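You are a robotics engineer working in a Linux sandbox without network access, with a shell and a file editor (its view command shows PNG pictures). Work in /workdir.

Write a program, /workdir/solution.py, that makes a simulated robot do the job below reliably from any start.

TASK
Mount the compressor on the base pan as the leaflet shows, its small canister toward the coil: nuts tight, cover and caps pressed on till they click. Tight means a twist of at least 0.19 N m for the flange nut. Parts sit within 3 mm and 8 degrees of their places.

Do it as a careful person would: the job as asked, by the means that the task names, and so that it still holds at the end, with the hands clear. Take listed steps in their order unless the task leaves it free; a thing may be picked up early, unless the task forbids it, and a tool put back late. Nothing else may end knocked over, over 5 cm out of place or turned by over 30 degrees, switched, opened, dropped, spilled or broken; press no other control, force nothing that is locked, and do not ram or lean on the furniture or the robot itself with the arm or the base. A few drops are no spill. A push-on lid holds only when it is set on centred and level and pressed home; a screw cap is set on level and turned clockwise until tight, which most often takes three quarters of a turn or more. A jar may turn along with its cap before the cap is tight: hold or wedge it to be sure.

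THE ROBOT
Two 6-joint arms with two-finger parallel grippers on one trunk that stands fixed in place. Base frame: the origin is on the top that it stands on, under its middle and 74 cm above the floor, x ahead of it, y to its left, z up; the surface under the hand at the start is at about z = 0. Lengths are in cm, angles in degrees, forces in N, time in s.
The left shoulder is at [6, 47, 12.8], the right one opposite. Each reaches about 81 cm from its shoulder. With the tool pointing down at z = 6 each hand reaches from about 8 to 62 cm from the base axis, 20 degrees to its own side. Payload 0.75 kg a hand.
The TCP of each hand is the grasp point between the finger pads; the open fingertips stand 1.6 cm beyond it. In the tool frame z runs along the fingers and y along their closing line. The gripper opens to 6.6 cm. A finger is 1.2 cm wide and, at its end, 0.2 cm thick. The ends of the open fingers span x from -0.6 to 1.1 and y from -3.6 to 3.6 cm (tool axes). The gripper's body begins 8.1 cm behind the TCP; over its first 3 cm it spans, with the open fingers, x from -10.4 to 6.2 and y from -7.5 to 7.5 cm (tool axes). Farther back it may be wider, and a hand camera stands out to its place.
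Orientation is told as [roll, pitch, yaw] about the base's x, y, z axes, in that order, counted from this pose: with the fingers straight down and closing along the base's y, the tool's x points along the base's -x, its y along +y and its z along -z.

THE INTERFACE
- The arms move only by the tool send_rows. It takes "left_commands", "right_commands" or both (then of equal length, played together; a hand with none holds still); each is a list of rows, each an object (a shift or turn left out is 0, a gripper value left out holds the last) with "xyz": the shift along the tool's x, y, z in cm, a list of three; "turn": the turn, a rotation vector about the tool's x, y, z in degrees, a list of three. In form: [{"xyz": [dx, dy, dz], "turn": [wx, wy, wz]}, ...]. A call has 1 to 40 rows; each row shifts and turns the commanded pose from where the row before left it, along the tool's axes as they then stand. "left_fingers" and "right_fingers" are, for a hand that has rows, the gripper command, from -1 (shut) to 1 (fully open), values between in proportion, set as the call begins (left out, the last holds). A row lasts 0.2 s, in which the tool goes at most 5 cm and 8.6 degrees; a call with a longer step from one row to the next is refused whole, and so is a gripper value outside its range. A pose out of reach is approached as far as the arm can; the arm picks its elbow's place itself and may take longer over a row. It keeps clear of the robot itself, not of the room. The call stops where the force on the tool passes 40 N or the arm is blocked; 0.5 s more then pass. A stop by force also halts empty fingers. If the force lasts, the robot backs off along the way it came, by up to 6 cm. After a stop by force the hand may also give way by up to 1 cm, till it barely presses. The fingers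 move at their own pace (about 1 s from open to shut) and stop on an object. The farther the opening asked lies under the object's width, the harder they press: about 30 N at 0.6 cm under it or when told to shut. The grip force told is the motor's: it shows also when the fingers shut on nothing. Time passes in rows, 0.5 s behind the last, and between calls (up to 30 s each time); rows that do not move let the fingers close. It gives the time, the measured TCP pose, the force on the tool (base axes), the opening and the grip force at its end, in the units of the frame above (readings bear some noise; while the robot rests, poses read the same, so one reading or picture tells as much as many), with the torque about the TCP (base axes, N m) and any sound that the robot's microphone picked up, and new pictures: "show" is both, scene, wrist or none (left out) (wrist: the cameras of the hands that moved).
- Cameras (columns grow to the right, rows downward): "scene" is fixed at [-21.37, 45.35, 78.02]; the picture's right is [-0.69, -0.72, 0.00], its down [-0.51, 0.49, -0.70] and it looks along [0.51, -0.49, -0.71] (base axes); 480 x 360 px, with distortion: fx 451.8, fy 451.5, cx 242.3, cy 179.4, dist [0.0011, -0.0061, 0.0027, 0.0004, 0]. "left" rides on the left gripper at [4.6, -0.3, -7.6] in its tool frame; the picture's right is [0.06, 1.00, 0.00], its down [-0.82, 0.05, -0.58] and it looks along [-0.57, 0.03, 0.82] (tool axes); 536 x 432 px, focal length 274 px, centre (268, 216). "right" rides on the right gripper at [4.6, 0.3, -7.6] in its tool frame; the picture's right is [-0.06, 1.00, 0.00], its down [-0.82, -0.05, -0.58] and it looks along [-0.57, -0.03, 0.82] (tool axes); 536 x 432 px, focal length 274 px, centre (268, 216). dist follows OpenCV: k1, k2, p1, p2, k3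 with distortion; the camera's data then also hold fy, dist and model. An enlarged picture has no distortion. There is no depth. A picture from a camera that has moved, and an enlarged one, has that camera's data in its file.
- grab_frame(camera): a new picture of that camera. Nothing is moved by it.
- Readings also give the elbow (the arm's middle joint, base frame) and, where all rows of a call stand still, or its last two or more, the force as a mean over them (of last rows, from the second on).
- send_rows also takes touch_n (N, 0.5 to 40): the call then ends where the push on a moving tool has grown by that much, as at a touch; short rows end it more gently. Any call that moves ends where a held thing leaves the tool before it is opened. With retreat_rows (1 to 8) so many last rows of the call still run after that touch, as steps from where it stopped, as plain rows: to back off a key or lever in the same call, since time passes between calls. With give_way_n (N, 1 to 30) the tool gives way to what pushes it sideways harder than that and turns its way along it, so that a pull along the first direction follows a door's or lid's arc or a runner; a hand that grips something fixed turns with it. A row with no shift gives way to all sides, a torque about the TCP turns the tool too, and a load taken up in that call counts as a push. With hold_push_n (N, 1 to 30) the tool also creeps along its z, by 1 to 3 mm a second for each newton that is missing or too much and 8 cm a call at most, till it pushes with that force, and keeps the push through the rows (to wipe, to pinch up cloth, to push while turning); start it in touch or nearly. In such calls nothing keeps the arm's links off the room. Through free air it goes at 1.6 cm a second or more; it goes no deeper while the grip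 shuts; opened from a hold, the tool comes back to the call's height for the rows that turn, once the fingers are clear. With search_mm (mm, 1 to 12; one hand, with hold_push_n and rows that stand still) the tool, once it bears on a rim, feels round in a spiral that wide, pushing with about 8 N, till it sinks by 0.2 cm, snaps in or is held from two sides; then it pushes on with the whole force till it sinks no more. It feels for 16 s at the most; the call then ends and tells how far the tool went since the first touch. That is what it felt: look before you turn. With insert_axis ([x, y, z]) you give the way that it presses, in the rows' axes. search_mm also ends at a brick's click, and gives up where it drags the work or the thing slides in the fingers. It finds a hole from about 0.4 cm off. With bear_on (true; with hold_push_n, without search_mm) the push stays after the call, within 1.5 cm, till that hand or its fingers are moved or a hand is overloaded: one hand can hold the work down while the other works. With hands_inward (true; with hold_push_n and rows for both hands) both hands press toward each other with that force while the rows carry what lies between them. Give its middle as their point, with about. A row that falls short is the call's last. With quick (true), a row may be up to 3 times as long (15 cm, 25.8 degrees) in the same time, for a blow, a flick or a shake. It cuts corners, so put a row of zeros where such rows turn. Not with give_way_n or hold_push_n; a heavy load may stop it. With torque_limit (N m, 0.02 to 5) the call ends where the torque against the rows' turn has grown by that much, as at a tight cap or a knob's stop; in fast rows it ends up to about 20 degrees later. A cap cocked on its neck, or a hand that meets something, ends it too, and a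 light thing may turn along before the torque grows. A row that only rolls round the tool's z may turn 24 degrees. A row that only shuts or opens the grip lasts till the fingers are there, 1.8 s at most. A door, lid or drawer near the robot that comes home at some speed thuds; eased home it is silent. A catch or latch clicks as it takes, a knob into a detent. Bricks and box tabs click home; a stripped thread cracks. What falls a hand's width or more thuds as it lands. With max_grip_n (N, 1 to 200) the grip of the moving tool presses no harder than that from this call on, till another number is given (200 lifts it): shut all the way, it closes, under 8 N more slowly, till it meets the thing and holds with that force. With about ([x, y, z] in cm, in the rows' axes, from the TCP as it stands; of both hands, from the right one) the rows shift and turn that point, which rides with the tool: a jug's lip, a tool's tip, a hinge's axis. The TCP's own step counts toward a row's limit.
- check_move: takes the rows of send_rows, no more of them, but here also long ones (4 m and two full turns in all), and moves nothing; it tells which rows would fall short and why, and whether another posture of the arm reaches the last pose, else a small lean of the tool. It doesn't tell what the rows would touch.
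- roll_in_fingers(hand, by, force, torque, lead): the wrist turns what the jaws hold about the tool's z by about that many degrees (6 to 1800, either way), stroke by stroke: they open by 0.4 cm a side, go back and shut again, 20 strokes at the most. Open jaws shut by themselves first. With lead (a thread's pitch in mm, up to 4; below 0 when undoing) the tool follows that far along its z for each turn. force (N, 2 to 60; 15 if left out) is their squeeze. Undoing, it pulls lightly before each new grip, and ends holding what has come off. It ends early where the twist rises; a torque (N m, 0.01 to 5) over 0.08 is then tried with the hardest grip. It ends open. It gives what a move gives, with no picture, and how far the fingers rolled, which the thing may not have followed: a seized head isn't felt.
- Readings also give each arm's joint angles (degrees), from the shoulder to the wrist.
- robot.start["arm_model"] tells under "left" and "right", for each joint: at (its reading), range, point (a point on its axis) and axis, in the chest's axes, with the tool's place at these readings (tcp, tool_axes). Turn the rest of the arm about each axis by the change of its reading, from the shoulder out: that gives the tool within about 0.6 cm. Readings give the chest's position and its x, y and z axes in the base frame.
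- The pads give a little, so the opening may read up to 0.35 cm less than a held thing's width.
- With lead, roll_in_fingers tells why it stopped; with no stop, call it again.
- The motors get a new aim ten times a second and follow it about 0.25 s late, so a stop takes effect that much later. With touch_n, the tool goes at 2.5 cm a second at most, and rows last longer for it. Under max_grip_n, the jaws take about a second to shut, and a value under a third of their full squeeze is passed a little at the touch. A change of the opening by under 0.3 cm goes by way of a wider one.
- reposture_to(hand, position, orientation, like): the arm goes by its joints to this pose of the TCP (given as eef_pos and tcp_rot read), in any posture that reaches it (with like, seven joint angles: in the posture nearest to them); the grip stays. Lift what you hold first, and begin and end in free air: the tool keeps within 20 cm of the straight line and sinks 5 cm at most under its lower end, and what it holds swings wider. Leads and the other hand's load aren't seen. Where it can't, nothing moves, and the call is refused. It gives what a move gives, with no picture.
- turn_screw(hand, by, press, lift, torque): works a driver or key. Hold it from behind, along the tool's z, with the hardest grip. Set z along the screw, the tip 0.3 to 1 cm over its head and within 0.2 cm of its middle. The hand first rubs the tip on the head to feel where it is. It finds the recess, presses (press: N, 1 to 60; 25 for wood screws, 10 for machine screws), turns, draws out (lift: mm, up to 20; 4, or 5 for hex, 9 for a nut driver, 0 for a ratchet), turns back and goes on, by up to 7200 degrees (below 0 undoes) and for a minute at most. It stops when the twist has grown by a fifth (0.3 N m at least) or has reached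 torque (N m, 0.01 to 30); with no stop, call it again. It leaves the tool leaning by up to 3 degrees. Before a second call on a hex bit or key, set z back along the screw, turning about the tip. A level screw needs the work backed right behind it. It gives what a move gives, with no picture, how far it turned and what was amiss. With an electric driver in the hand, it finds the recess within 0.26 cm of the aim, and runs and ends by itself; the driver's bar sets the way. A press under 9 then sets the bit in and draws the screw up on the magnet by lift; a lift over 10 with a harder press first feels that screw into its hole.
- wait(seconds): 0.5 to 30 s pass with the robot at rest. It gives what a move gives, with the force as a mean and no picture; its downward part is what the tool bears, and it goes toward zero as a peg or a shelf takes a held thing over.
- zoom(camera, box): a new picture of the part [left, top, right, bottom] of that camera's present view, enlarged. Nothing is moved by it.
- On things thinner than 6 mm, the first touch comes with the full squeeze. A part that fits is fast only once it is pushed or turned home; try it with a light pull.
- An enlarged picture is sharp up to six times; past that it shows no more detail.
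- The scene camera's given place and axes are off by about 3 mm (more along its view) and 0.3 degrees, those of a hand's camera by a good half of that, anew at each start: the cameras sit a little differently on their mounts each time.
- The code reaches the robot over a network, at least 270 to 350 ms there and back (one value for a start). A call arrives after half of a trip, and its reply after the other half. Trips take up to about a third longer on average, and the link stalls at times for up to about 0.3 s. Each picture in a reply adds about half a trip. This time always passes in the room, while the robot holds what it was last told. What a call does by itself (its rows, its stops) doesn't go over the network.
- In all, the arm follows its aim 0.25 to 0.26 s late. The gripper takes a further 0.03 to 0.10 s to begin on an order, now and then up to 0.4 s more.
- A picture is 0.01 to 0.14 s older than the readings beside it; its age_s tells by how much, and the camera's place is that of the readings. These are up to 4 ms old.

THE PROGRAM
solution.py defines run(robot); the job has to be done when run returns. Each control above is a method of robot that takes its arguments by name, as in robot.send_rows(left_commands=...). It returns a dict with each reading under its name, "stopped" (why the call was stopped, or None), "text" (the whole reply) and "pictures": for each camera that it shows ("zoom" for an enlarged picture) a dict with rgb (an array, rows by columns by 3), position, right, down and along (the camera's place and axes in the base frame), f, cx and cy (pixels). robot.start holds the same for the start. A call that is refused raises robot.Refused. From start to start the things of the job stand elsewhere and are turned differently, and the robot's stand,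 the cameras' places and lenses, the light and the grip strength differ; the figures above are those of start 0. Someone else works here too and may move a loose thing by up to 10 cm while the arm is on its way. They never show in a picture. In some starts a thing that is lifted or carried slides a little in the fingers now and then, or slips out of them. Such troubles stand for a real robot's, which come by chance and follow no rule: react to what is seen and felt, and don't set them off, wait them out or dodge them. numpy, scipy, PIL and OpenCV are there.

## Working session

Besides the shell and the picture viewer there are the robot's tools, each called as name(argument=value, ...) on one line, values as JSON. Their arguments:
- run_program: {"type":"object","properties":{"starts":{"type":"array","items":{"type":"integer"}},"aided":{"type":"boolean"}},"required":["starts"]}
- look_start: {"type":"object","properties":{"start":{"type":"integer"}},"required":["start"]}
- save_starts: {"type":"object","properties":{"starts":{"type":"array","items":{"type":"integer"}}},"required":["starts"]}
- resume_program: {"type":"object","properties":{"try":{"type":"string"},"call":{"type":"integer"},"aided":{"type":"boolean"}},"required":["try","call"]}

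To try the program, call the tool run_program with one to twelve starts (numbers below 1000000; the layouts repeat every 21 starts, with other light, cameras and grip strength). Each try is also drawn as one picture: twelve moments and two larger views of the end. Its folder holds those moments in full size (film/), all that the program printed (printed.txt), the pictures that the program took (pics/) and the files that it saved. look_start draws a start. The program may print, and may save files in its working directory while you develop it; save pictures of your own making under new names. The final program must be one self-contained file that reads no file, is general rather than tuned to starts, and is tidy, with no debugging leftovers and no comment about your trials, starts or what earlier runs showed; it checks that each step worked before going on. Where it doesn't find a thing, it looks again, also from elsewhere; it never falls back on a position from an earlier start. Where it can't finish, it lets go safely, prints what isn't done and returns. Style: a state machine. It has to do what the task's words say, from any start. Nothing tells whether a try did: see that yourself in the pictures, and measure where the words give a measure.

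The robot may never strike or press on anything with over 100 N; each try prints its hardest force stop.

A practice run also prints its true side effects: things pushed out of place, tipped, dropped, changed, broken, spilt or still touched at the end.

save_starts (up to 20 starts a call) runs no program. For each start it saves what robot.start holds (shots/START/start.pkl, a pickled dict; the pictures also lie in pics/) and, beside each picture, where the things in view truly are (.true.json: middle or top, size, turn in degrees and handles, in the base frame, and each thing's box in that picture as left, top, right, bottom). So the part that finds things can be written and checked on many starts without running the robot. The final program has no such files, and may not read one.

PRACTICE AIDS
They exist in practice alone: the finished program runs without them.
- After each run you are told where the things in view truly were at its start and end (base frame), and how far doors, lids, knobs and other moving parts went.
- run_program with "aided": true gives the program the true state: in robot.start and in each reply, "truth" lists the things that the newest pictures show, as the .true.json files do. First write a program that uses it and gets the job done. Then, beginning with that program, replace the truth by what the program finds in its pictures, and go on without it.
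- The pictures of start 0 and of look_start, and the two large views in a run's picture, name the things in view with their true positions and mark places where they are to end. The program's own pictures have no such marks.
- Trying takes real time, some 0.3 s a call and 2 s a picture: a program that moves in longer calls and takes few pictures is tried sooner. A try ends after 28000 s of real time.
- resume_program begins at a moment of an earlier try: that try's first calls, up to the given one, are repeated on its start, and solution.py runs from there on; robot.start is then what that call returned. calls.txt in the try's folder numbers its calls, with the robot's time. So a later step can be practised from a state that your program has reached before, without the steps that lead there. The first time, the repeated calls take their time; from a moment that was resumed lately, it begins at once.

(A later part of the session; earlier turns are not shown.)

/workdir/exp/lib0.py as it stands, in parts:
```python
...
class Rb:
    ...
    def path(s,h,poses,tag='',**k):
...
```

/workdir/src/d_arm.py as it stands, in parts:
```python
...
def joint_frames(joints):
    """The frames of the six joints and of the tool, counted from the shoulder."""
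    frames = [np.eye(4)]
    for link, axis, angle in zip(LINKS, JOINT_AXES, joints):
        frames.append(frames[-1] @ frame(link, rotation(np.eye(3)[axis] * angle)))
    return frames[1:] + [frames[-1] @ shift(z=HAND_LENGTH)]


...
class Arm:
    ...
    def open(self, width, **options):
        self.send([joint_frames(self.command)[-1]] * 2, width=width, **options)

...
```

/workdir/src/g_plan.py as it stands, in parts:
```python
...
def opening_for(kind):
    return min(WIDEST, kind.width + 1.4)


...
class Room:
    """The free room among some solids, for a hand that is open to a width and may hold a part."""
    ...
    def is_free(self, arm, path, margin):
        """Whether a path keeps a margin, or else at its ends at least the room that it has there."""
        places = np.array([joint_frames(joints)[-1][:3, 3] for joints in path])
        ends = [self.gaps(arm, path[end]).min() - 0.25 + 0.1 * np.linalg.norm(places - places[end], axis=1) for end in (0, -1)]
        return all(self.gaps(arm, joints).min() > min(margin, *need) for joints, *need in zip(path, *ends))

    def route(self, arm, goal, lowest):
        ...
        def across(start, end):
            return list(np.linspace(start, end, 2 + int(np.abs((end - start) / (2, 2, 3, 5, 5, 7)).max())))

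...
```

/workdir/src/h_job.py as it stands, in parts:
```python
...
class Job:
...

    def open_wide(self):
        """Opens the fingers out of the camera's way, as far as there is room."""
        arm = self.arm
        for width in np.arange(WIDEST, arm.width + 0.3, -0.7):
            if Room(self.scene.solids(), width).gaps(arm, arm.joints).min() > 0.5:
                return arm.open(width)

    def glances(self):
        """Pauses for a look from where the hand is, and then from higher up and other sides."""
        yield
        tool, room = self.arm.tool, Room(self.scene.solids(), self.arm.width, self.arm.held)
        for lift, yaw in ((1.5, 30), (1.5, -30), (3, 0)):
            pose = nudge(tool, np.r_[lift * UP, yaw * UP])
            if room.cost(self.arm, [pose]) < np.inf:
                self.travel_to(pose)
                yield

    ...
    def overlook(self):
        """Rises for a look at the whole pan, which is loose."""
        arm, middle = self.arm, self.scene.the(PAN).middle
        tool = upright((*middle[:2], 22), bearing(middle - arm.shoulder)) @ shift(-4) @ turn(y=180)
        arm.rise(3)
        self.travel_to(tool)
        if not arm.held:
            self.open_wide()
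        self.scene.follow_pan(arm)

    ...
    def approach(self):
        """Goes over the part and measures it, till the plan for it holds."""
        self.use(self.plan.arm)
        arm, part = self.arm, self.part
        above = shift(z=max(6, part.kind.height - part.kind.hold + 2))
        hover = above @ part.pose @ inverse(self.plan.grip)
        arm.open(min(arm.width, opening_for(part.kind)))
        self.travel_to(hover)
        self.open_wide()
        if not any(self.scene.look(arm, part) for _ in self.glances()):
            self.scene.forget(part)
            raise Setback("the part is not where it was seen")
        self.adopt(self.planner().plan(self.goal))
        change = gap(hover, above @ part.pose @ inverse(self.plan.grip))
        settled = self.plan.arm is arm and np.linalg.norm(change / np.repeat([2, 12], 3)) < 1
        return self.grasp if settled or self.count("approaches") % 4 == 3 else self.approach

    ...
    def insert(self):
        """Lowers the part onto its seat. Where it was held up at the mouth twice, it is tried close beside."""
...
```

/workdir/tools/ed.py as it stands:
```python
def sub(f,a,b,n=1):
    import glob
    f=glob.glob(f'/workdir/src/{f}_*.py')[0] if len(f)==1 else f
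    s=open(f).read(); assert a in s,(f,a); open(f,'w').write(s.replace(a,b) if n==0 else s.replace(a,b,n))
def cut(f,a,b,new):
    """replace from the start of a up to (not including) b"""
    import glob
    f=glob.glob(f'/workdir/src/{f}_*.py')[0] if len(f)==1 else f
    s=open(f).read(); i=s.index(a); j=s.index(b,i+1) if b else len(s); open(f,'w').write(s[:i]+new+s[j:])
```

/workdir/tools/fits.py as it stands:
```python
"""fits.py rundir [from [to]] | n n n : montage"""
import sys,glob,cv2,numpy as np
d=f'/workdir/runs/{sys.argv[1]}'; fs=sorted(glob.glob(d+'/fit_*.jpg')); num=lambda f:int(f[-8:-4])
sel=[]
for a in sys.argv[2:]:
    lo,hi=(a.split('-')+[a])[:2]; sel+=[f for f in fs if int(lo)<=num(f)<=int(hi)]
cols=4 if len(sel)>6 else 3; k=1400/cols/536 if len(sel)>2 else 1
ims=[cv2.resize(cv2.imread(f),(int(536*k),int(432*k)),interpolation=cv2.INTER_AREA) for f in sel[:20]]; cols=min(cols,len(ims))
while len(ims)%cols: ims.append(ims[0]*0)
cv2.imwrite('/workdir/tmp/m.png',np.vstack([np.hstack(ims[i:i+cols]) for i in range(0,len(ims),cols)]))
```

run_program(starts=[42,47,50,34,36,37,38,40,39,52,54,56], aided=true)

```text
start 42: the program ran to its end; ended at 2521 s after 1226 calls; force stops 0; side effects: none; picture: runs/049_start42/film.png
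truly, at the start (base frame, cm): compressor middle [38.5, 27.5, 6.4], turned 152.0 degrees; rubber grommet middle [27.0, -42.8, 0.8], turned 110.0 degrees; rubber grommet middle [17.5, -2.9, 0.8], turned -34.0 degrees; rubber grommet middle [18.1, -37.2, 0.8], turned -156.0 degrees; overload protector middle [5.7, 9.2, 0.7], turned -12.0 degrees; flange nut middle [31.7, -24.2, 0.5], turned -59.0 degrees; flange nut middle [47.3, -3.6, 0.5], turned -6.0 degrees; flange nut middle [45.1, -10.4, 0.5], turned -61.0 degrees; terminal cover middle [16.1, 5.2, 1.2], turned 95.0 degrees; red pipe cap middle [22.9, 19.3, 0.8], turned -128.0 degrees; blue pipe cap middle [23.7, 32.9, 0.8], turned 119.0 degrees; base pan middle [31.0, 0.0, 3.9], turned -90.0 degrees; leaflet middle [63.0, -9.7, 13.3], turned -82.0 degrees; nut driver middle [33.0, -39.0, 9.3], turned -90.0 degrees
truly, at the end (base frame, cm): compressor middle [27.7, -0.4, 8.7], turned -86.0 degrees; rubber grommet middle [22.4, -0.8, 1.5], turned 9.0 degrees; rubber grommet middle [30.7, 5.0, 1.5], turned 28.0 degrees; flange nut middle [30.6, 4.9, 3.1], turned 3.0 degrees; flange nut middle [31.5, -5.1, 3.1], turned -7.0 degrees; flange nut middle [22.4, -0.8, 3.1], turned 143.0 degrees; terminal cover middle [27.6, -0.5, 12.7], turned 94.0 degrees; red pipe cap middle [30.1, -0.3, 14.7], turned -110.0 degrees; blue pipe cap middle [32.8, -0.1, 14.7], turned 58.0 degrees; nut driver middle [33.0, -39.0, 9.3], turned -90.0 degrees
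55 grommet, approach: the part is not where it was seen

start 47: the program ran to its end; ended at 2866 s after 1352 calls; force stops 0; side effects: none; picture: runs/049_start47/film.png
truly, at the start (base frame, cm): compressor middle [29.2, 26.5, 6.4], turned -90.0 degrees; rubber grommet middle [22.2, -42.5, 0.8], turned -48.0 degrees; rubber grommet middle [30.2, -25.1, 0.8], turned 85.0 degrees; rubber grommet middle [44.5, -22.3, 0.8], turned -36.0 degrees; overload protector middle [42.2, 22.4, 0.7], turned -171.0 degrees; flange nut middle [25.0, -24.2, 1.3], turned -133.0 degrees; flange nut middle [14.1, -29.1, 0.5], turned -79.0 degrees; flange nut middle [20.2, -17.3, 0.5], turned 81.0 degrees; terminal cover middle [31.1, 43.7, 1.2], turned -72.0 degrees; blue pipe cap middle [4.4, 20.9, 0.8], turned 117.0 degrees; base pan middle [31.0, 0.0, 3.9], turned -90.0 degrees; leaflet middle [58.2, 8.8, 13.3], turned -101.0 degrees; nut driver middle [33.0, -39.0, 9.3], turned -90.0 degrees
truly, at the end (base frame, cm): compressor middle [28.5, -3.4, 8.7], turned -84.0 degrees; rubber grommet middle [32.3, -8.0, 1.5], turned -177.0 degrees; rubber grommet middle [23.2, -3.9, 1.5], turned -89.0 degrees; rubber grommet middle [31.3, 2.1, 1.5], turned 165.0 degrees; flange nut middle [32.3, -8.0, 3.1], turned 111.0 degrees; flange nut middle [23.2, -3.9, 3.1], turned 23.0 degrees; flange nut middle [31.3, 2.0, 3.1], turned -13.0 degrees; terminal cover middle [28.4, -3.4, 12.7], turned 96.0 degrees; red pipe cap middle [30.9, -3.1, 14.7], turned 34.0 degrees; blue pipe cap middle [33.6, -2.9, 14.7], turned 77.0 degrees; nut driver middle [33.0, -39.0, 9.3], turned -90.0 degrees
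275 flange nut, grasp: the fingers missed the part
359 flange nut, align: the seat is not where it was seen
381 flange nut, align: the seat is not where it was seen
403 flange nut, align: the seat is not where it was seen
456 flange nut, align: the seat is not where it was seen

start 50: the program ran to its end; ended at 2423 s after 1144 calls; force stops 0; side effects: none; picture: runs/049_start50/film.png
truly, at the start (base frame, cm): compressor middle [29.0, 24.8, 6.4], turned -174.0 degrees; rubber grommet middle [14.2, -3.3, 0.8], turned -7.0 degrees; rubber grommet middle [13.6, -29.0, 0.8], turned 123.0 degrees; rubber grommet middle [9.4, -18.3, 0.8], turned -144.0 degrees; overload protector middle [18.1, 41.0, 0.7], turned 86.0 degrees; flange nut middle [30.8, -20.0, 0.5], turned -156.0 degrees; flange nut middle [17.3, -17.1, 0.5], turned 56.0 degrees; terminal cover middle [11.5, 13.4, 1.2], turned -146.0 degrees; red pipe cap middle [36.8, 38.2, 0.8], turned -4.0 degrees; blue pipe cap middle [31.7, 43.0, 0.8], turned 107.0 degrees; base pan middle [31.0, 0.0, 3.9], turned -90.0 degrees; leaflet middle [61.0, -10.7, 13.3], turned -81.0 degrees; nut driver middle [33.0, -39.0, 9.3], turned -90.0 degrees
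truly, at the end (base frame, cm): compressor middle [27.5, 0.1, 8.7], turned -88.0 degrees; rubber grommet middle [30.6, 5.4, 1.5], turned -83.0 degrees; rubber grommet middle [22.1, 0.0, 1.5], turned -24.0 degrees; flange nut middle [22.1, 0.0, 3.1], turned -3.0 degrees; flange nut middle [31.0, -4.7, 3.1], turned -15.0 degrees; flange nut middle [30.6, 5.4, 3.1], turned 47.0 degrees; terminal cover middle [27.3, 0.1, 12.7], turned -88.0 degrees; red pipe cap middle [29.9, 0.2, 14.7], turned -43.0 degrees; blue pipe cap middle [32.6, 0.3, 14.7], turned 68.0 degrees; nut driver middle [33.0, -39.0, 9.3], turned -90.0 degrees
266 flange nut, grasp: the fingers missed the part

start 34: the program ran to its end; ended at 2720 s after 1317 calls; force stops 0; side effects: none; picture: runs/049_start34/film.png
truly, at the start (base frame, cm): compressor middle [28.6, 26.6, 6.4], turned 28.0 degrees; rubber grommet middle [15.3, -15.2, 0.8], turned 157.0 degrees; rubber grommet middle [16.6, -36.2, 0.8], turned 105.0 degrees; rubber grommet middle [13.8, -10.5, 0.8], turned -170.0 degrees; overload protector middle [46.8, 27.6, 0.7], turned -65.0 degrees; flange nut middle [36.7, -20.8, 0.5], turned 138.0 degrees; flange nut middle [28.5, -33.6, 0.5], turned -35.0 degrees; flange nut middle [46.2, -10.4, 0.5], turned -67.0 degrees; terminal cover middle [47.6, 43.5, 1.2], turned 28.0 degrees; red pipe cap middle [50.4, 29.4, 0.8], turned -33.0 degrees; blue pipe cap middle [31.5, 46.2, 0.8], turned 156.0 degrees; base pan middle [31.0, 0.0, 3.9], turned -90.0 degrees; nut driver middle [33.0, -39.0, 9.3], turned -90.0 degrees; leaflet middle [62.6, 0.4, 13.3], turned -81.0 degrees
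truly, at the end (base frame, cm): compressor middle [27.7, 0.6, 8.7], turned -85.0 degrees; rubber grommet middle [22.4, 0.2, 1.5], turned -64.0 degrees; flange nut middle [30.7, 5.9, 3.1], turned -176.0 degrees; flange nut middle [31.5, -4.1, 3.1], turned 150.0 degrees; flange nut middle [22.4, 0.2, 3.1], turned 134.0 degrees; terminal cover middle [27.6, 0.6, 12.7], turned -85.0 degrees; red pipe cap middle [30.1, 0.8, 14.7], turned -58.0 degrees; nut driver middle [33.0, -39.0, 9.3], turned -90.0 degrees
403 flange nut, run_down: the fingers missed the nut

start 36: the program ran to its end; ended at 2760 s after 1327 calls; force stops 0; side effects: none; picture: runs/049_start36/film.png
truly, at the start (base frame, cm): compressor middle [37.2, 23.6, 6.4], turned -99.0 degrees; rubber grommet middle [31.0, -36.4, 0.8], turned -87.0 degrees; rubber grommet middle [6.5, -31.2, 0.8], turned -8.0 degrees; overload protector middle [9.8, 3.6, 0.7], turned 69.0 degrees; flange nut middle [10.8, -1.7, 0.5], turned -100.0 degrees; flange nut middle [30.5, -22.3, 0.5], turned 63.0 degrees; flange nut middle [24.4, -25.9, 0.5], turned 33.0 degrees; terminal cover middle [6.1, 28.6, 1.2], turned -139.0 degrees; red pipe cap middle [27.6, 9.5, 0.8], turned -18.0 degrees; blue pipe cap middle [17.2, 27.2, 0.8], turned -129.0 degrees; base pan middle [26.0, -5.0, 3.9], turned -90.0 degrees; leaflet middle [59.7, -6.2, 13.3], turned -86.0 degrees; nut driver middle [28.0, -44.0, 9.3], turned -90.0 degrees
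truly, at the end (base frame, cm): compressor middle [22.5, -4.8, 8.7], turned -84.0 degrees; rubber grommet middle [25.4, 0.6, 1.5], turned 84.0 degrees; rubber grommet middle [17.2, -5.3, 1.5], turned -25.0 degrees; flange nut middle [25.4, 0.5, 3.1], turned -57.0 degrees; flange nut middle [26.4, -9.5, 3.1], turned 58.0 degrees; flange nut middle [17.2, -5.4, 3.1], turned -121.0 degrees; terminal cover middle [22.4, -4.8, 12.7], turned 95.0 degrees; red pipe cap middle [25.0, -4.6, 14.7], turned 64.0 degrees; blue pipe cap middle [27.7, -4.3, 14.7], turned 175.0 degrees; nut driver middle [28.0, -44.0, 9.3], turned -90.0 degrees
1238 red cap, grasp: the part is not under the hand
1257 red cap, approach: the part is not where it was seen

start 37: the program ran to its end; ended at 2574 s after 1258 calls; force stops 0; side effects: none; picture: runs/049_start37/film.png
truly, at the start (base frame, cm): compressor middle [25.1, 23.7, 6.4], turned -165.0 degrees; rubber grommet middle [9.4, -26.6, 0.8], turned -178.0 degrees; rubber grommet middle [31.2, -24.5, 0.8], turned 174.0 degrees; rubber grommet middle [31.9, -16.6, 0.8], turned 105.0 degrees; overload protector middle [20.8, 36.5, 0.7], turned 86.0 degrees; flange nut middle [38.4, -28.4, 0.5], turned 104.0 degrees; flange nut middle [26.5, -36.7, 0.5], turned 139.0 degrees; flange nut middle [45.3, -9.3, 0.5], turned -132.0 degrees; terminal cover middle [38.6, 30.0, 1.2], turned 178.0 degrees; red pipe cap middle [43.8, 5.2, 0.8], turned -125.0 degrees; blue pipe cap middle [32.8, 36.1, 0.8], turned 105.0 degrees; base pan middle [31.0, 0.0, 3.9], turned -90.0 degrees; leaflet middle [59.6, -3.4, 13.3], turned -93.0 degrees; nut driver middle [33.0, -39.0, 9.3], turned -90.0 degrees
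truly, at the end (base frame, cm): compressor middle [28.0, -0.5, 8.7], turned -89.0 degrees; rubber grommet middle [31.2, 4.7, 1.5], turned -19.0 degrees; flange nut middle [31.5, -5.4, 3.1], turned 39.0 degrees; flange nut middle [22.7, -0.6, 3.1], turned -161.0 degrees; flange nut middle [31.2, 4.6, 3.1], turned 63.0 degrees; terminal cover middle [27.8, -0.5, 12.7], turned 91.0 degrees; red pipe cap middle [30.4, -0.4, 14.7], turned 86.0 degrees; blue pipe cap middle [33.1, -0.3, 14.7], turned 49.0 degrees; nut driver middle [33.0, -39.0, 9.3], turned -90.0 degrees
240 compressor, insert: the part does not go onto its seat
283 flange nut, grasp: the part is not under the hand
300 flange nut, approach: the part is not where it was seen
882 flange nut, insert: the nut has come down beside the middle of its stud

start 38: the program ran to its end; ended at 2678 s after 1300 calls; force stops 0; side effects: none; picture: runs/049_start38/film.png
truly, at the start (base frame, cm): compressor middle [24.0, 24.8, 6.4], turned -61.0 degrees; rubber grommet middle [46.0, -6.4, 0.8], turned 8.0 degrees; rubber grommet middle [42.0, -19.4, 0.8], turned -174.0 degrees; rubber grommet middle [34.6, -17.4, 0.8], turned -68.0 degrees; overload protector middle [47.6, 20.9, 0.7], turned 168.0 degrees; flange nut middle [13.6, -2.8, 0.5], turned 13.0 degrees; flange nut middle [13.3, -7.8, 0.5], turned 104.0 degrees; flange nut middle [12.8, -32.0, 0.5], turned -91.0 degrees; terminal cover middle [44.8, 33.5, 1.2], turned -140.0 degrees; red pipe cap middle [38.3, 42.4, 0.8], turned 150.0 degrees; blue pipe cap middle [21.4, 45.6, 0.8], turned 161.0 degrees; base pan middle [31.0, 0.0, 3.9], turned -90.0 degrees; leaflet middle [60.2, -3.4, 13.3], turned -93.0 degrees; nut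 driver middle [33.0, -39.0, 9.3], turned -90.0 degrees
truly, at the end (base frame, cm): compressor middle [27.2, -0.1, 8.7], turned -87.0 degrees; rubber grommet middle [30.8, -4.9, 1.5], turned -170.0 degrees; rubber grommet middle [30.3, 5.2, 1.5], turned -43.0 degrees; rubber grommet middle [21.8, -0.4, 1.5], turned 117.0 degrees; flange nut middle [30.8, -4.9, 3.1], turned -27.0 degrees; flange nut middle [30.3, 5.2, 3.1], turned 92.0 degrees; flange nut middle [21.9, -0.3, 3.1], turned 21.0 degrees; terminal cover middle [27.0, -0.1, 12.7], turned 93.0 degrees; red pipe cap middle [29.6, 0.0, 14.7], turned 107.0 degrees; blue pipe cap middle [32.3, 0.2, 14.7], turned -3.0 degrees; nut driver middle [33.0, -39.0, 9.3], turned -90.0 degrees
250 flange nut, approach: the arm was stopped on its way

start 40: the program ran to its end; ended at 2551 s after 1216 calls; force stops 0; side effects: none; picture: runs/049_start40/film.png
truly, at the start (base frame, cm): compressor middle [39.8, 20.3, 6.4], turned -88.0 degrees; rubber grommet middle [32.5, -33.8, 0.8], turned -112.0 degrees; rubber grommet middle [38.6, -25.2, 0.8], turned -123.0 degrees; rubber grommet middle [15.3, -20.3, 0.8], turned -144.0 degrees; overload protector middle [32.8, 43.9, 0.7], turned 6.0 degrees; flange nut middle [35.7, -29.7, 0.5], turned 10.0 degrees; flange nut middle [47.7, -1.1, 0.5], turned -141.0 degrees; flange nut middle [17.6, -9.5, 0.5], turned 70.0 degrees; terminal cover middle [28.1, 26.6, 1.2], turned -86.0 degrees; red pipe cap middle [43.5, 34.7, 0.8], turned 1.0 degrees; blue pipe cap middle [4.2, 11.1, 0.8], turned 92.0 degrees; base pan middle [31.0, 0.0, 3.9], turned -90.0 degrees; leaflet middle [63.0, -8.3, 13.3], turned -84.0 degrees; nut driver middle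 [33.0, -39.0, 9.3], turned -90.0 degrees
truly, at the end (base frame, cm): compressor middle [27.6, -1.7, 8.7], turned -90.0 degrees; rubber grommet middle [22.3, -1.7, 1.5], turned -6.0 degrees; rubber grommet middle [31.0, 3.3, 1.5], turned 6.0 degrees; flange nut middle [22.3, -1.7, 3.1], turned 141.0 degrees; flange nut middle [31.0, -6.8, 3.1], turned -137.0 degrees; flange nut middle [31.1, 3.3, 3.1], turned -21.0 degrees; terminal cover middle [27.5, -1.7, 12.7], turned -91.0 degrees; red pipe cap middle [30.0, -1.8, 14.7], turned -56.0 degrees; blue pipe cap middle [32.8, -1.8, 14.7], turned 148.0 degrees; nut driver middle [33.0, -39.0, 9.3], turned -90.0 degrees
55 grommet, approach: the part is not where it was seen
329 flange nut, insert: the nut has come down beside the middle of its stud

start 39: the program ran to its end; ended at 2312 s after 1134 calls; force stops 0; side effects: none; picture: runs/049_start39/film.png
truly, at the start (base frame, cm): compressor middle [29.5, 12.6, 6.4], turned 108.0 degrees; rubber grommet middle [17.4, -8.5, 0.8], turned 7.0 degrees; rubber grommet middle [30.8, -26.6, 0.8], turned -84.0 degrees; rubber grommet middle [28.4, -47.6, 0.8], turned 97.0 degrees; overload protector middle [30.1, 30.7, 0.7], turned 82.0 degrees; flange nut middle [45.8, -23.0, 0.5], turned 106.0 degrees; flange nut middle [5.4, -25.1, 0.5], turned 11.0 degrees; flange nut middle [44.5, -40.8, 0.5], turned -166.0 degrees; terminal cover middle [10.7, 13.1, 1.2], turned 103.0 degrees; red pipe cap middle [40.9, 21.9, 0.8], turned 11.0 degrees; blue pipe cap middle [9.6, -8.4, 0.8], turned 111.0 degrees; base pan middle [31.0, -10.0, 3.9], turned -90.0 degrees; nut driver middle [33.0, -49.0, 9.3], turned -90.0 degrees; leaflet middle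 [64.6, -6.8, 13.3], turned -93.0 degrees
truly, at the end (base frame, cm): compressor middle [27.5, -10.3, 8.7], turned -87.0 degrees; rubber grommet middle [22.1, -10.7, 1.5], turned 10.0 degrees; rubber grommet middle [30.6, -5.2, 1.5], turned -140.0 degrees; rubber grommet middle [31.1, -15.2, 1.5], turned 160.0 degrees; flange nut middle [31.1, -15.2, 3.1], turned 45.0 degrees; flange nut middle [22.2, -10.7, 3.1], turned 145.0 degrees; flange nut middle [30.6, -5.2, 3.1], turned -66.0 degrees; terminal cover middle [27.4, -10.3, 12.7], turned 93.0 degrees; red pipe cap middle [29.9, -10.2, 14.7], turned -167.0 degrees; blue pipe cap middle [32.7, -10.0, 14.7], turned 113.0 degrees; nut driver middle [33.0, -49.0, 9.3], turned -90.0 degrees
236 compressor, align: the seat is not where it was seen

start 52: the program ran to its end; ended at 2716 s after 1287 calls; force stops 0; side effects: none; picture: runs/049_start52/film.png
truly, at the start (base frame, cm): compressor middle [9.6, 14.8, 6.4], turned 168.0 degrees; rubber grommet middle [32.1, -26.7, 0.8], turned 4.0 degrees; rubber grommet middle [12.3, -10.4, 0.8], turned -104.0 degrees; rubber grommet middle [12.2, -15.2, 0.8], turned 53.0 degrees; overload protector middle [38.3, 27.2, 0.7], turned -121.0 degrees; flange nut middle [18.2, -25.4, 0.5], turned -159.0 degrees; flange nut middle [47.0, -40.4, 0.5], turned -137.0 degrees; flange nut middle [18.0, -0.7, 0.5], turned -120.0 degrees; terminal cover middle [34.6, 18.3, 1.2], turned -3.0 degrees; red pipe cap middle [32.5, 34.3, 0.8], turned 142.0 degrees; blue pipe cap middle [25.3, 16.6, 0.8], turned -70.0 degrees; base pan middle [31.0, -5.0, 3.9], turned -90.0 degrees; leaflet middle [56.0, -2.1, 13.3], turned -90.0 degrees; nut driver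 middle [33.0, -44.0, 9.3], turned -90.0 degrees
truly, at the end (base frame, cm): compressor middle [27.8, -5.0, 8.7], turned -89.0 degrees; rubber grommet middle [31.0, 0.2, 1.5], turned 172.0 degrees; rubber grommet middle [22.4, -5.1, 1.5], turned 152.0 degrees; rubber grommet middle [31.3, -9.9, 1.5], turned -125.0 degrees; flange nut middle [31.3, -9.9, 3.1], turned 119.0 degrees; flange nut middle [22.4, -5.2, 3.1], turned 14.0 degrees; flange nut middle [31.0, 0.1, 3.1], turned 100.0 degrees; terminal cover middle [27.7, -5.0, 12.7], turned 91.0 degrees; red pipe cap middle [30.2, -5.0, 14.7], turned 128.0 degrees; blue pipe cap middle [33.0, -4.9, 14.7], turned -100.0 degrees; nut driver middle [33.0, -44.0, 9.3], turned -90.0 degrees

start 54: the program ran to its end; ended at 2486 s after 1208 calls; force stops 0; side effects: none; picture: runs/049_start54/film.png
truly, at the start (base frame, cm): compressor middle [22.2, 20.0, 6.4], turned 8.0 degrees; rubber grommet middle [46.6, 4.1, 0.8], turned -33.0 degrees; rubber grommet middle [32.5, -21.5, 0.8], turned -76.0 degrees; rubber grommet middle [53.4, -33.3, 0.8], turned 140.0 degrees; overload protector middle [34.1, 30.5, 0.7], turned 9.0 degrees; flange nut middle [45.1, -18.1, 0.5], turned 78.0 degrees; flange nut middle [14.8, 4.7, 0.5], turned 65.0 degrees; flange nut middle [38.2, -25.5, 0.5], turned -65.0 degrees; terminal cover middle [50.0, 13.2, 1.2], turned -145.0 degrees; red pipe cap middle [33.4, 11.9, 0.8], turned -118.0 degrees; blue pipe cap middle [42.4, 43.1, 0.8], turned -15.0 degrees; base pan middle [31.0, -5.0, 3.9], turned -90.0 degrees; leaflet middle [65.8, -7.6, 13.3], turned -90.0 degrees; nut driver middle [33.0, -44.0, 9.3], turned -90.0 degrees
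truly, at the end (base frame, cm): compressor middle [27.5, -5.1, 8.7], turned -91.0 degrees; rubber grommet middle [22.2, -5.1, 1.5], turned -15.0 degrees; rubber grommet middle [30.9, -0.1, 1.5], turned 141.0 degrees; flange nut middle [30.9, -10.1, 3.1], turned 42.0 degrees; flange nut middle [30.9, -0.1, 3.1], turned -153.0 degrees; flange nut middle [22.2, -5.1, 3.1], turned 127.0 degrees; terminal cover middle [27.4, -5.1, 12.7], turned -91.0 degrees; red pipe cap middle [29.9, -5.1, 14.7], turned -100.0 degrees; blue pipe cap middle [32.7, -5.2, 14.7], turned -120.0 degrees; nut driver middle [33.0, -44.0, 9.3], turned -90.0 degrees

start 56: the simulator could not run this start; take another
```

```bash
cd /workdir; grep -h "!!" runs/049_*/log.txt | grep -v -E "snap|torque" | cut -c1-300 | head; W=190 tools/lg 049_start47 240 480 | grep -v -E "STATE (recover|release|check|choose)|lower|push" | head -70
```

```text
[846 1784s]    !! ['stopped in row 4 (left hand): the held thing left the tool; the commanded pose is now the measured one']
[599 1188s]    !! ['stopped in row 4 (left hand): the held thing left the tool; the commanded pose is now the measured one']
[792 1649s]    !! ['stopped in row 4 (left hand): the held thing left the tool; the commanded pose is now the measured one']
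[250 466s]    !! ['stopped in row 3 (left hand): the held thing left the tool; the commanded pose is now the measured one']
[806 1687s]    !! ['stopped in row 4 (left hand): the held thing left the tool; the commanded pose is now the measured one']
[515 1040s]    !! ['stopped in row 4 (left hand): the held thing left the tool; the commanded pose is now the measured one']
[254] fit compressor q0.66 s0.89 at[29.24 0.15 2.51] yaw-0.5 tilt0.5 truth[28.6, 0.0, 8.7] yaw-90.0 tilt0 err[0.7 0.16 0.21]
[254] STATE approach flange nut left w6.59 cost3.2 stroke0.0 lean29 to seat4
[259] fit flange nut q0.57 s1.00 at[20.7 -17.24 -0.32] yaw50.5 tilt0.2 truth[20.2, -17.3, 0.5] yaw81.0 tilt0 err[0.5 0.05 -0.32]
[259] STATE approach flange nut left w6.58 cost4.7 stroke0.0 lean36 to seat4
[264] fit flange nut q0.78 s1.00 at[20.73 -17.34 -0.13] yaw50.6 tilt0.2 truth[20.2, -17.3, 0.5] yaw81.0 tilt0 err[0.53 -0.04 -0.13]
[264] STATE grasp flange nut left w6.6 cost4.7 stroke0.0 lean36 to seat4
[268] fit flange nut q0.81 s1.00 at[20.74 -17.38 0. ] yaw50.7 tilt0.1 truth[20.2, -17.3, 0.5] yaw81.0 tilt0 err[0.54 -0.08 0. ]
[275] PRINT flange nut, grasp: the fingers missed the part
[278] STATE approach flange nut left w2.79 cost4.4 stroke0.0 lean36 to seat4
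[283] fit flange nut q0.69 s1.00 at[20.88 -17.19 -0.09] yaw42.0 tilt0.4 truth[20.4, -17.2, 0.5] yaw71.0 tilt0 err[0.48 0.01 -0.09]
[283] STATE approach flange nut left w6.54 cost5.2 stroke0.0 lean10 to [13. 0. 0.]
[291] fit flange nut q0.64 s1.00 at[20.36 -16.85 -0.1 ] yaw41.8 tilt0.5 truth[20.4, -17.2, 0.5] yaw71.0 tilt0 err[-0.04 0.35 -0.1 ]
[291] STATE grasp flange nut right w6.58 cost5.0 stroke0.0 lean10 to [13. 0. 0.]
[295] fit flange nut q0.78 s1.00 at[20.45 -16.96 -0.1 ] yaw42.0 tilt0.4 truth[20.4, -17.2, 0.5] yaw71.0 tilt0 err[0.05 0.24 -0.1 ]
[303] fit flange nut q0.74 s0.55 at[20.4 -16.99 -0.08] yaw41.9 tilt1.8 truth[20.4, -17.2, 0.5] yaw71.0 tilt0 err[0.01 0.2 -0.08]
[303] STATE carry flange nut right w1.21
[306] fit flange nut q0.81 s0.55 at[20.32 -16.89 2.54] yaw41.7 tilt0.3 truth[20.3, -17.1, 3.1] yaw71.0 tilt0 err[0.02 0.21 -0.06]
[307] STATE align flange nut right w1.21
[309] fit flange nut q0.81 s0.56 at[13.18 -0.16 1.15] yaw-164.6 tilt0.8 truth[13.2, -0.3, 1.8] yaw-135.0 tilt1 err[-0.01 0.13 -0.15]
[309] STATE park flange nut right w1.21
[319] STATE approach flange nut right w2.8 cost2.6 stroke0.0 lean20 to seat4
[327] fit flange nut q0.47 s1.00 at[13.33 -0. -0.02] yaw-161.3 tilt0.0 truth[13.1, -0.1, 0.5] yaw-135.0 tilt0 err[0.23 0.1 -0.02]
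[327] fit flange nut q0.51 s1.00 at[13.33 -0.02 -0.13] yaw-163.8 tilt1.6 truth[13.1, -0.1, 0.5] yaw-135.0 tilt0 err[0.24 0.1 -0.13]
[327] STATE grasp flange nut left w6.56 cost2.5 stroke0.0 lean20 to seat4
[331] fit flange nut q0.66 s1.00 at[13.32 -0.03 0.01] yaw-161.8 tilt0.0 truth[13.1, -0.1, 0.5] yaw-135.0 tilt0 err[0.22 0.07 0.01]
[340] fit flange nut q0.71 s0.59 at[13.38 0.05 0.01] yaw-161.4 tilt1.7 truth[13.2, -0.1, 0.5] yaw-130.0 tilt1 err[0.18 0.14 0.01]
[340] STATE carry flange nut left w1.21
[343] fit flange nut q0.78 s0.59 at[13.39 -0.06 2.53] yaw-161.0 tilt1.9 truth[13.2, -0.2, 3.0] yaw-130.0 tilt1 err[0.2 0.12 0.03]
[344] STATE align flange nut left w1.21
[346] fit landmark q0.05 s0.76 at[30.83 1.14 0.22] yaw0.9 tilt0.2 
[346] fit landmark q0.13 s0.43 at[31.04 1.43 0.23] yaw1.2 tilt1.7 
[349] fit landmark q0.09 s1.00 at[30.64 0.81 0.23] yaw1.0 tilt0.2 
[349] fit landmark q0.09 s1.00 at[30.76 1.16 0.21] yaw1.8 tilt1.6 
[352] fit landmark q0.00 s0.00 at[31.41 0.86 0.39] yaw0.1 tilt0.2 
[352] fit landmark q0.00 s0.00 at[31.45 0.83 0.4 ] yaw0.1 tilt0.2 
[355] fit landmark q0.04 s1.00 at[31.46 0.33 0.22] yaw-0.2 tilt0.2 
[355] fit landmark q0.09 s0.85 at[30.38 1.33 0.2 ] yaw2.9 tilt2.2 
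[359] fit compressor q0.22 s0.62 at[29.26 0.39 2.26] yaw0.9 tilt0.1 truth[29.0, -3.9, 8.7] yaw-88.0 tilt0 err[0.25 4.3 -0.04]
[359] fit compressor q0.28 s0.55 at[29.2 -0.32 2.32] yaw3.7 tilt3.9 truth[29.0, -3.9, 8.7] yaw-88.0 tilt0 err[0.1 4.01 0.01]
[359] fit base pan q0.56 s0.53 at[31.4 -0.09 0.22] yaw2.1 tilt0.2 truth[31.4, -3.7, 3.9] yaw-88.0 tilt0 err[-0.01 3.62 0.22]
[359] fit base pan q0.56 s0.53 at[31.4 -0.13 0.23] yaw2.2 tilt0.4 truth[31.4, -3.7, 3.9] yaw-88.0 tilt0 err[0. 3.59 0.23]
[359] PRINT flange nut, align: the seat is not where it was seen
[360] STATE carry flange nut left w1.21
[363] fit flange nut q0.88 s0.58 at[29.28 3.56 22.14] yaw178.8 tilt20.2 truth[28.9, 3.7, 22.6] yaw-152.0 tilt20 err[0.3 0.02 0.01]
[364] STATE align flange nut left w1.21
[366] fit landmark q0.10 s0.70 at[31.75 -0.78 0.24] yaw1.4 tilt0.1 
[366] fit landmark q0.14 s0.74 at[31.36 -1.01 0.41] yaw1.8 tilt1.7 
[370] fit landmark q0.02 s0.74 at[31.43 1.11 0.21] yaw2.3 tilt0.2 
[370] fit landmark q0.22 s0.87 at[31.41 -1.43 0.56] yaw1.5 tilt2.9 
[374] fit landmark q0.08 s0.70 at[31.38 -0.93 0.25] yaw1.8 tilt0.1 
[374] fit landmark q0.09 s0.91 at[31.26 1.11 0.13] yaw2.9 tilt1.9 
[377] fit landmark q0.08 s0.70 at[31.46 -0.83 0.25] yaw1.8 tilt0.1 
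[377] fit landmark q0.17 s0.74 at[31.26 -1.23 0.35] yaw2.0 tilt2.1 
[381] fit compressor q0.27 s0.60 at[29.18 -0.6 2.26] yaw5.3 tilt0.1 truth[29.0, -3.9, 8.7] yaw-88.0 tilt0 err[0.17 3.3 -0.04]
[381] fit compressor q0.33 s0.53 at[29.16 -0.7 2.12] yaw5.1 tilt4.3 truth[29.0, -3.9, 8.7] yaw-88.0 tilt0 err[-0.04 3.64 -0.2 ]
[381] fit base pan q0.57 s0.53 at[31.42 -0.49 0.23] yaw2.1 tilt0.1 truth[31.4, -3.7, 3.9] yaw-88.0 tilt0 err[0.01 3.22 0.23]
[381] fit base pan q0.57 s0.53 at[31.42 -0.53 0.2 ] yaw2.0 tilt0.3 truth[31.4, -3.7, 3.9] yaw-88.0 tilt0 err[0.02 3.16 0.2 ]
[381] PRINT flange nut, align: the seat is not where it was seen
[382] STATE carry flange nut left w1.21
[385] fit flange nut q0.89 s0.59 at[29.45 3.57 22.17] yaw179.1 tilt20.4 truth[29.1, 3.7, 22.7] yaw-152.0 tilt20 err[0.28 0.03 -0.06]
[386] STATE align flange nut left w1.21
[388] fit landmark q0.19 s0.70 at[31.4 -1.3 0.26] yaw1.9 tilt0.1 
[388] fit landmark q0.22 s0.72 at[31.43 -1.22 0.28] yaw1.8 tilt0.9 
[392] fit landmark q0.19 s0.70 at[31.71 -1.22 0.24] yaw1.6 tilt0.1 
[392] fit landmark q0.24 s0.75 at[31.37 -1.55 0.35] yaw1.8 tilt2.7 
[396] fit landmark q0.11 s1.00 at[31.44 -1.04 0.24] yaw1.9 tilt0.1 
[396] fit landmark q0.29 s0.82 at[31.82 -1.6 0.33] yaw0.5 tilt2.6 
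[399] fit landmark q0.18 s0.70 at[31.55 -1.32 0.26] yaw1.7 tilt0.1 
[399] fit landmark q0.23 s0.73 at[31.19 -1.69 0.26] yaw2.2 tilt2.3 
[403] fit compressor q0.28 s0.57 at[29.37 -1.59 2.31] yaw6.2 tilt0.1 truth[29.0, -3.9, 8.7] yaw-88.0 tilt0 err[0.36 2.31 0.01]
```

View /workdir/runs/049_start34/film.png

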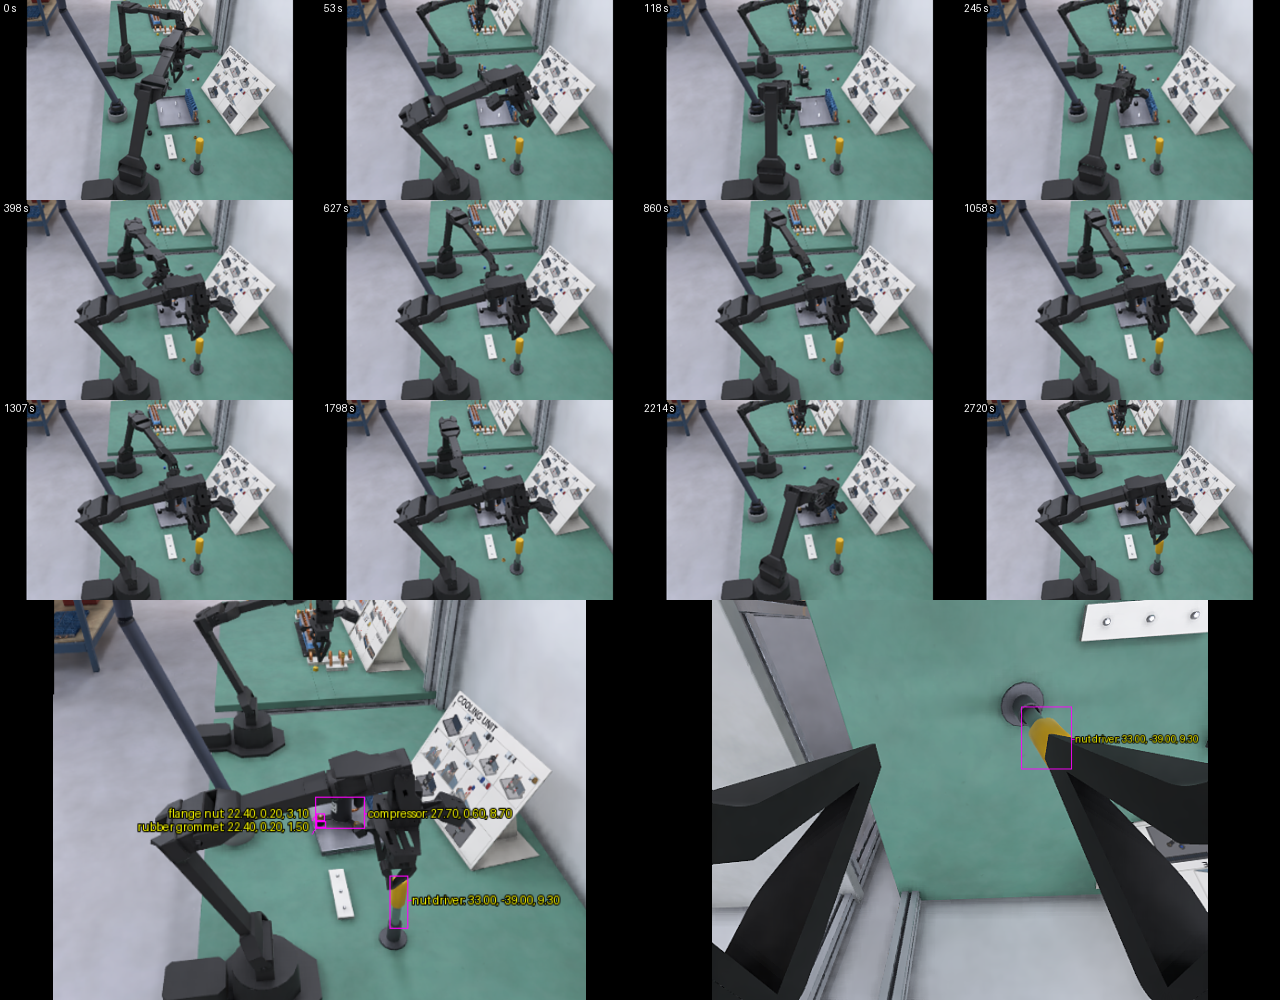

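```bash
cd /workdir && grep -E "heard|STATE (press|finish)" runs/049_start34/log.txt | cut -c1-90; tools/mv 049_start47 255 345 | grep -v glide | grep -E "rows([0-9]{2})" | cut -c1-170; ls runs/049_start47/pics | sed -n 80,86p; tools/mv 049_start38 244 251 | cut -c1-200; python3 tools/fits.py 049_start47 3 250-360
```

```text
[1217 2557s]    !! ['heard: snap']
[1217 2557s] STATE press terminal cover left w4.74  cpu182
[1263 2630s] STATE press blue cap left w1.53  cpu186
[1264 2631s]    !! ['heard: snap']
[1311 2704s] STATE press red cap left w1.33  cpu191
[1312 2705s]    !! ['heard: snap']
[1315 2711s] STATE finish red cap left w2.85  cpu191
256 l rows38 [-16.07 0.98 9.69 -16.9 -5.7 209.1 ] pos[19.47 -15.94 7.62] F[0.9 -1.4 2.7] T[0.09 0.02 -0.07] w2.8 g0.0
278 l rows12 [2.99 0.32 -3.36 -0.4 1.5 0.1 ] pos[19.97 -16.46 4.76] F[0.0 -0.6 -4.9] T[-0.1 0.0 0.07] w2.79 g0.0
284 l rows40 [44.54 -35.26 -27.72 32.3 9.6 -205.8 ] pos[34.5 39.82 29.38] F[5.1 -1.8 4.0] T[-0.02 -0.08 -0.1] w6.54 g0.1
287 r rows40 [-29.94 11.03 15.58 10.2 3.4 -161.9 ] pos[20.3 -16.83 11.93] F[1.9 0.2 3.8] T[-0.05 0.04 0.06] w2.85 g0.2
304 r rows10 [0.59 -0.89 -3.47 1.9 0.1 0.1 ] pos[19.57 -16.59 4.64] F[0.2 -0.7 -4.5] T[0.05 -0.04 -0.09] w1.21 g33.1
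307 r rows39 [-6.57 5.75 2.71 -10.1 -0.6 207.4 ] pos[13.14 -0.15 3.55] F[0.9 1.9 3.6] T[-0.09 -0.02 -0.06] w1.21 g32.8
319 r rows12 [0.96 0.53 -3.81 -1.1 0.7 0.1 ] pos[13.28 0.17 5.29] F[0.0 -0.3 -3.5] T[0.08 -0.01 0.06] w2.8 g0.1
320 r rows40 [-27.61 -22.98 -27.13 4.2 -9.9 -38.3 ] pos[31.9 -38.62 28.59] F[4.6 3.2 5.2] T[0.01 -0.08 -0.09] w2.8 g0.0
323 l rows40 [-7.38 -52.81 16.58 -7.2 22.5 43.5 ] pos[13.39 -0.37 15.91] F[-3.4 14.2 -3.7] T[-0.11 -0.02 -0.08] w2.77 g0.1
341 l rows10 [0.94 -0.34 -3.47 0.9 -1.3 0.4 ] pos[13.63 -0.62 4.46] F[0.4 0.2 -3.6] T[-0.11 -0.02 -0.06] w1.21 g32.8
344 l rows32 [-16.12 1.99 -5.67 33.6 -0.6 -116.8 ] pos[30.35 7.56 7.05] F[1.0 -1.1 2.3] T[0.1 0.05 0.0] w1.21 g32.4
1158_zoom.png
1162_zoom.json
1162_zoom.png
1168_right.json
1168_right.png
1173_zoom.json
1173_zoom.png
244 l rows3 [0.03 -0.24 -0.23 0.2 -0.2 0.1 ] pos[29.68 -0.27 10.41] F[3.8 -9.4 -0.4] T[0.21 0.09 0.06] w5.52 g32.0
245 l rows2 [0. 0. 0. 0. 0. 0.] {'left_fingers': 1.0} pos[29.77 -0.45 10.52] F[5.0 -11.7 -0.7] T[0.11 0.03 -0.01] w6.61 g0.0
246 l rows12 [-0.39 0.05 -4.14 0.8 -1.3 -0.4 ] pos[29.84 -0.46 14.23] F[-0.7 -0.5 -3.5] T[-0.08 0.01 0.06] w6.61 g0.1
249 l rows2 [0. 0. 0. 0. 0. 0.] {'left_fingers': -0.1515151515151515} pos[29.82 -0.66 14.75] F[-0.6 0.5 0.8] T[-0.23 -0.02 0.1] w2.87 g9.5
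250 l rows24 [11.91 -2.42 9.01 9.8 12.1 -89.3 ] pos[29.7 -0.76 15.9] F[3.7 -6.9 2.9] T[0.03 0.09 0.06] w2.81 g0.0 stopped in row 3 (left hand): the held thing left the tool; the commanded pose is now 
251 l rows3 [0. 0. 0. 0. 0. 0.] pos[29.69 -0.75 15.87] F[2.2 -6.2 2.1] T[0.06 0.07 0.11] w2.81 g0.0
```

```bash
cd /workdir && tools/mv 049_start47 252 256 | cut -c1-170; for s in 42 50 34 36 37 40 39 52 54; do n=$(grep -m1 "STATE approach flange" runs/049_start$s/log.txt | sed -E 's/^\[([0-9]+).*/\1/'); tools/mv 049_start$s $((n+1)) $((n+1)) | sed -E 's/.*pos/pos/'; done
```

```text
252 l rows12 [-0.25 -0.26 -4.37 1.1 -1.4 0.4 ] pos[29.44 -0.41 14.85] F[1.0 0.0 -4.2] T[-0.13 -0.02 -0.02] w6.59 g0.1
255 l rows2 [0. 0. 0. 0. 0. 0.] {'left_fingers': -0.1515151515151515} pos[29.38 -0.47 15.36] F[0.3 -0.5 -3.0] T[-0.05 -0.06 0.04] w2.8 g0.1
256 l rows38 [-16.07 0.98 9.69 -16.9 -5.7 209.1 ] pos[19.47 -15.94 7.62] F[0.9 -1.4 2.7] T[0.09 0.02 -0.07] w2.8 g0.0
pos[28.21 44.99 30.34] F[5.4 -0.4 4.4] T[0.05 -0.04 -0.06] w6.61 g0.0
pos[29.42 -0.34 15.1] F[-0.1 0.4 -2.7] T[-0.1 -0.07 -0.06] w2.83 g0.2
pos[28.13 45.05 29.85] F[4.5 -1.0 3.8] T[0.03 0.0 -0.07] w6.59 g0.1
pos[23.0 -5.43 15.74] F[-3.1 8.3 -4.4] T[-0.11 -0.07 0.01] w2.81 g0.0
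pos[28.19 45.35 29.58] F[5.0 -1.3 3.7] T[-0.03 -0.08 0.07] w6.58 g0.1
pos[29.32 -0.8 15.76] F[-2.5 6.0 -2.8] T[-0.1 -0.02 -0.06] w2.79 g0.1
pos[29.97 -9.26 14.74] F[6.6 8.9 1.2] T[-0.06 0.09 0.0] w2.81 g0.7
pos[28.67 -4.92 15.94] F[0.6 -0.8 -1.2] T[0.09 0.09 -0.06] w2.8 g0.0
pos[29.39 -4.56 15.05] F[5.1 -9.7 0.9] T[0.06 0.06 0.04] w2.81 g0.1
```

```bash
cd /workdir && cat > tmp/e50.py <<'E'
import sys; sys.path.insert(0,'tools')
from ed import *
cut('h','    def open_wide(self):','    def glances(self):','''    def spread(self, width):
        """Moves the empty fingers toward a width, as far as there is room."""
        arm, solids = self.arm, self.scene.solids()
        widths = np.linspace(arm.width, width, 1 + round(abs(width - arm.width) / 0.6))
        gaps = np.array([Room(solids, width).gaps(arm, arm.joints).min() for width in widths])
        free = np.cumprod(gaps > min(0.5, gaps[0] - 0.05)).sum()
        if free > 1:
            arm.open(widths[free - 1])

''')
sub('h','''        arm.open(min(arm.width, opening_for(part.kind)))
''','''        self.spread(min(arm.width, opening_for(part.kind)))
''')
sub('g','''        places = np.array([joint_frames(joints)[-1][:3, 3] for joints in path])
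        ends = [self.gaps(arm, path[end]).min() - 0.25 + 0.1 * np.linalg.norm(places - places[end], axis=1) for end in (0, -1)]
''','''        places = np.array([joint_frames(joints)[-1][:3, 3] for joints in path]) * (0.5, 0.5, 0.1)
        ends = [self.gaps(arm, path[end]).min() - 0.25 + np.linalg.norm(places - places[end], axis=1) for end in (0, -1)]
''')
sub('g','(2, 2, 3, 5, 5, 7)','(1.3, 1.3, 2, 4, 4, 7)')
E
python3 tmp/e50.py; sed -i 's/self.open_wide()/self.spread(WIDEST)/' src/h_job.py; grep -n "spread(\|def glances" src/h_job.py; cat tools/ed.py; grep -n "arm.open(" src/h_job.py
```

```text
82:    def spread(self, width):
91:    def glances(self):
123:            self.spread(WIDEST)
211:                self.spread(WIDEST)
241:        self.spread(min(arm.width, opening_for(part.kind)))
243:        self.spread(WIDEST)
def sub(f,a,b,n=1):
    import glob
    f=glob.glob(f'/workdir/src/{f}_*.py')[0] if len(f)==1 else f
    s=open(f).read(); assert a in s,(f,a); open(f,'w').write(s.replace(a,b) if n==0 else s.replace(a,b,n))
def cut(f,a,b,new):
    """replace from the start of a up to (not including) b"""
    import glob
    f=glob.glob(f'/workdir/src/{f}_*.py')[0] if len(f)==1 else f
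    s=open(f).read(); i=s.index(a); j=s.index(b,i+1) if b else len(s); open(f,'w').write(s[:i]+new+s[j:])
89:            arm.open(widths[free - 1])
188:            arm.open(WIDEST, show="wrist")
256:        arm.open(opening_for(part.kind))
265:        arm.open(0)
366:        arm.open(opening_for(NUT))
397:        arm.open(0)
```

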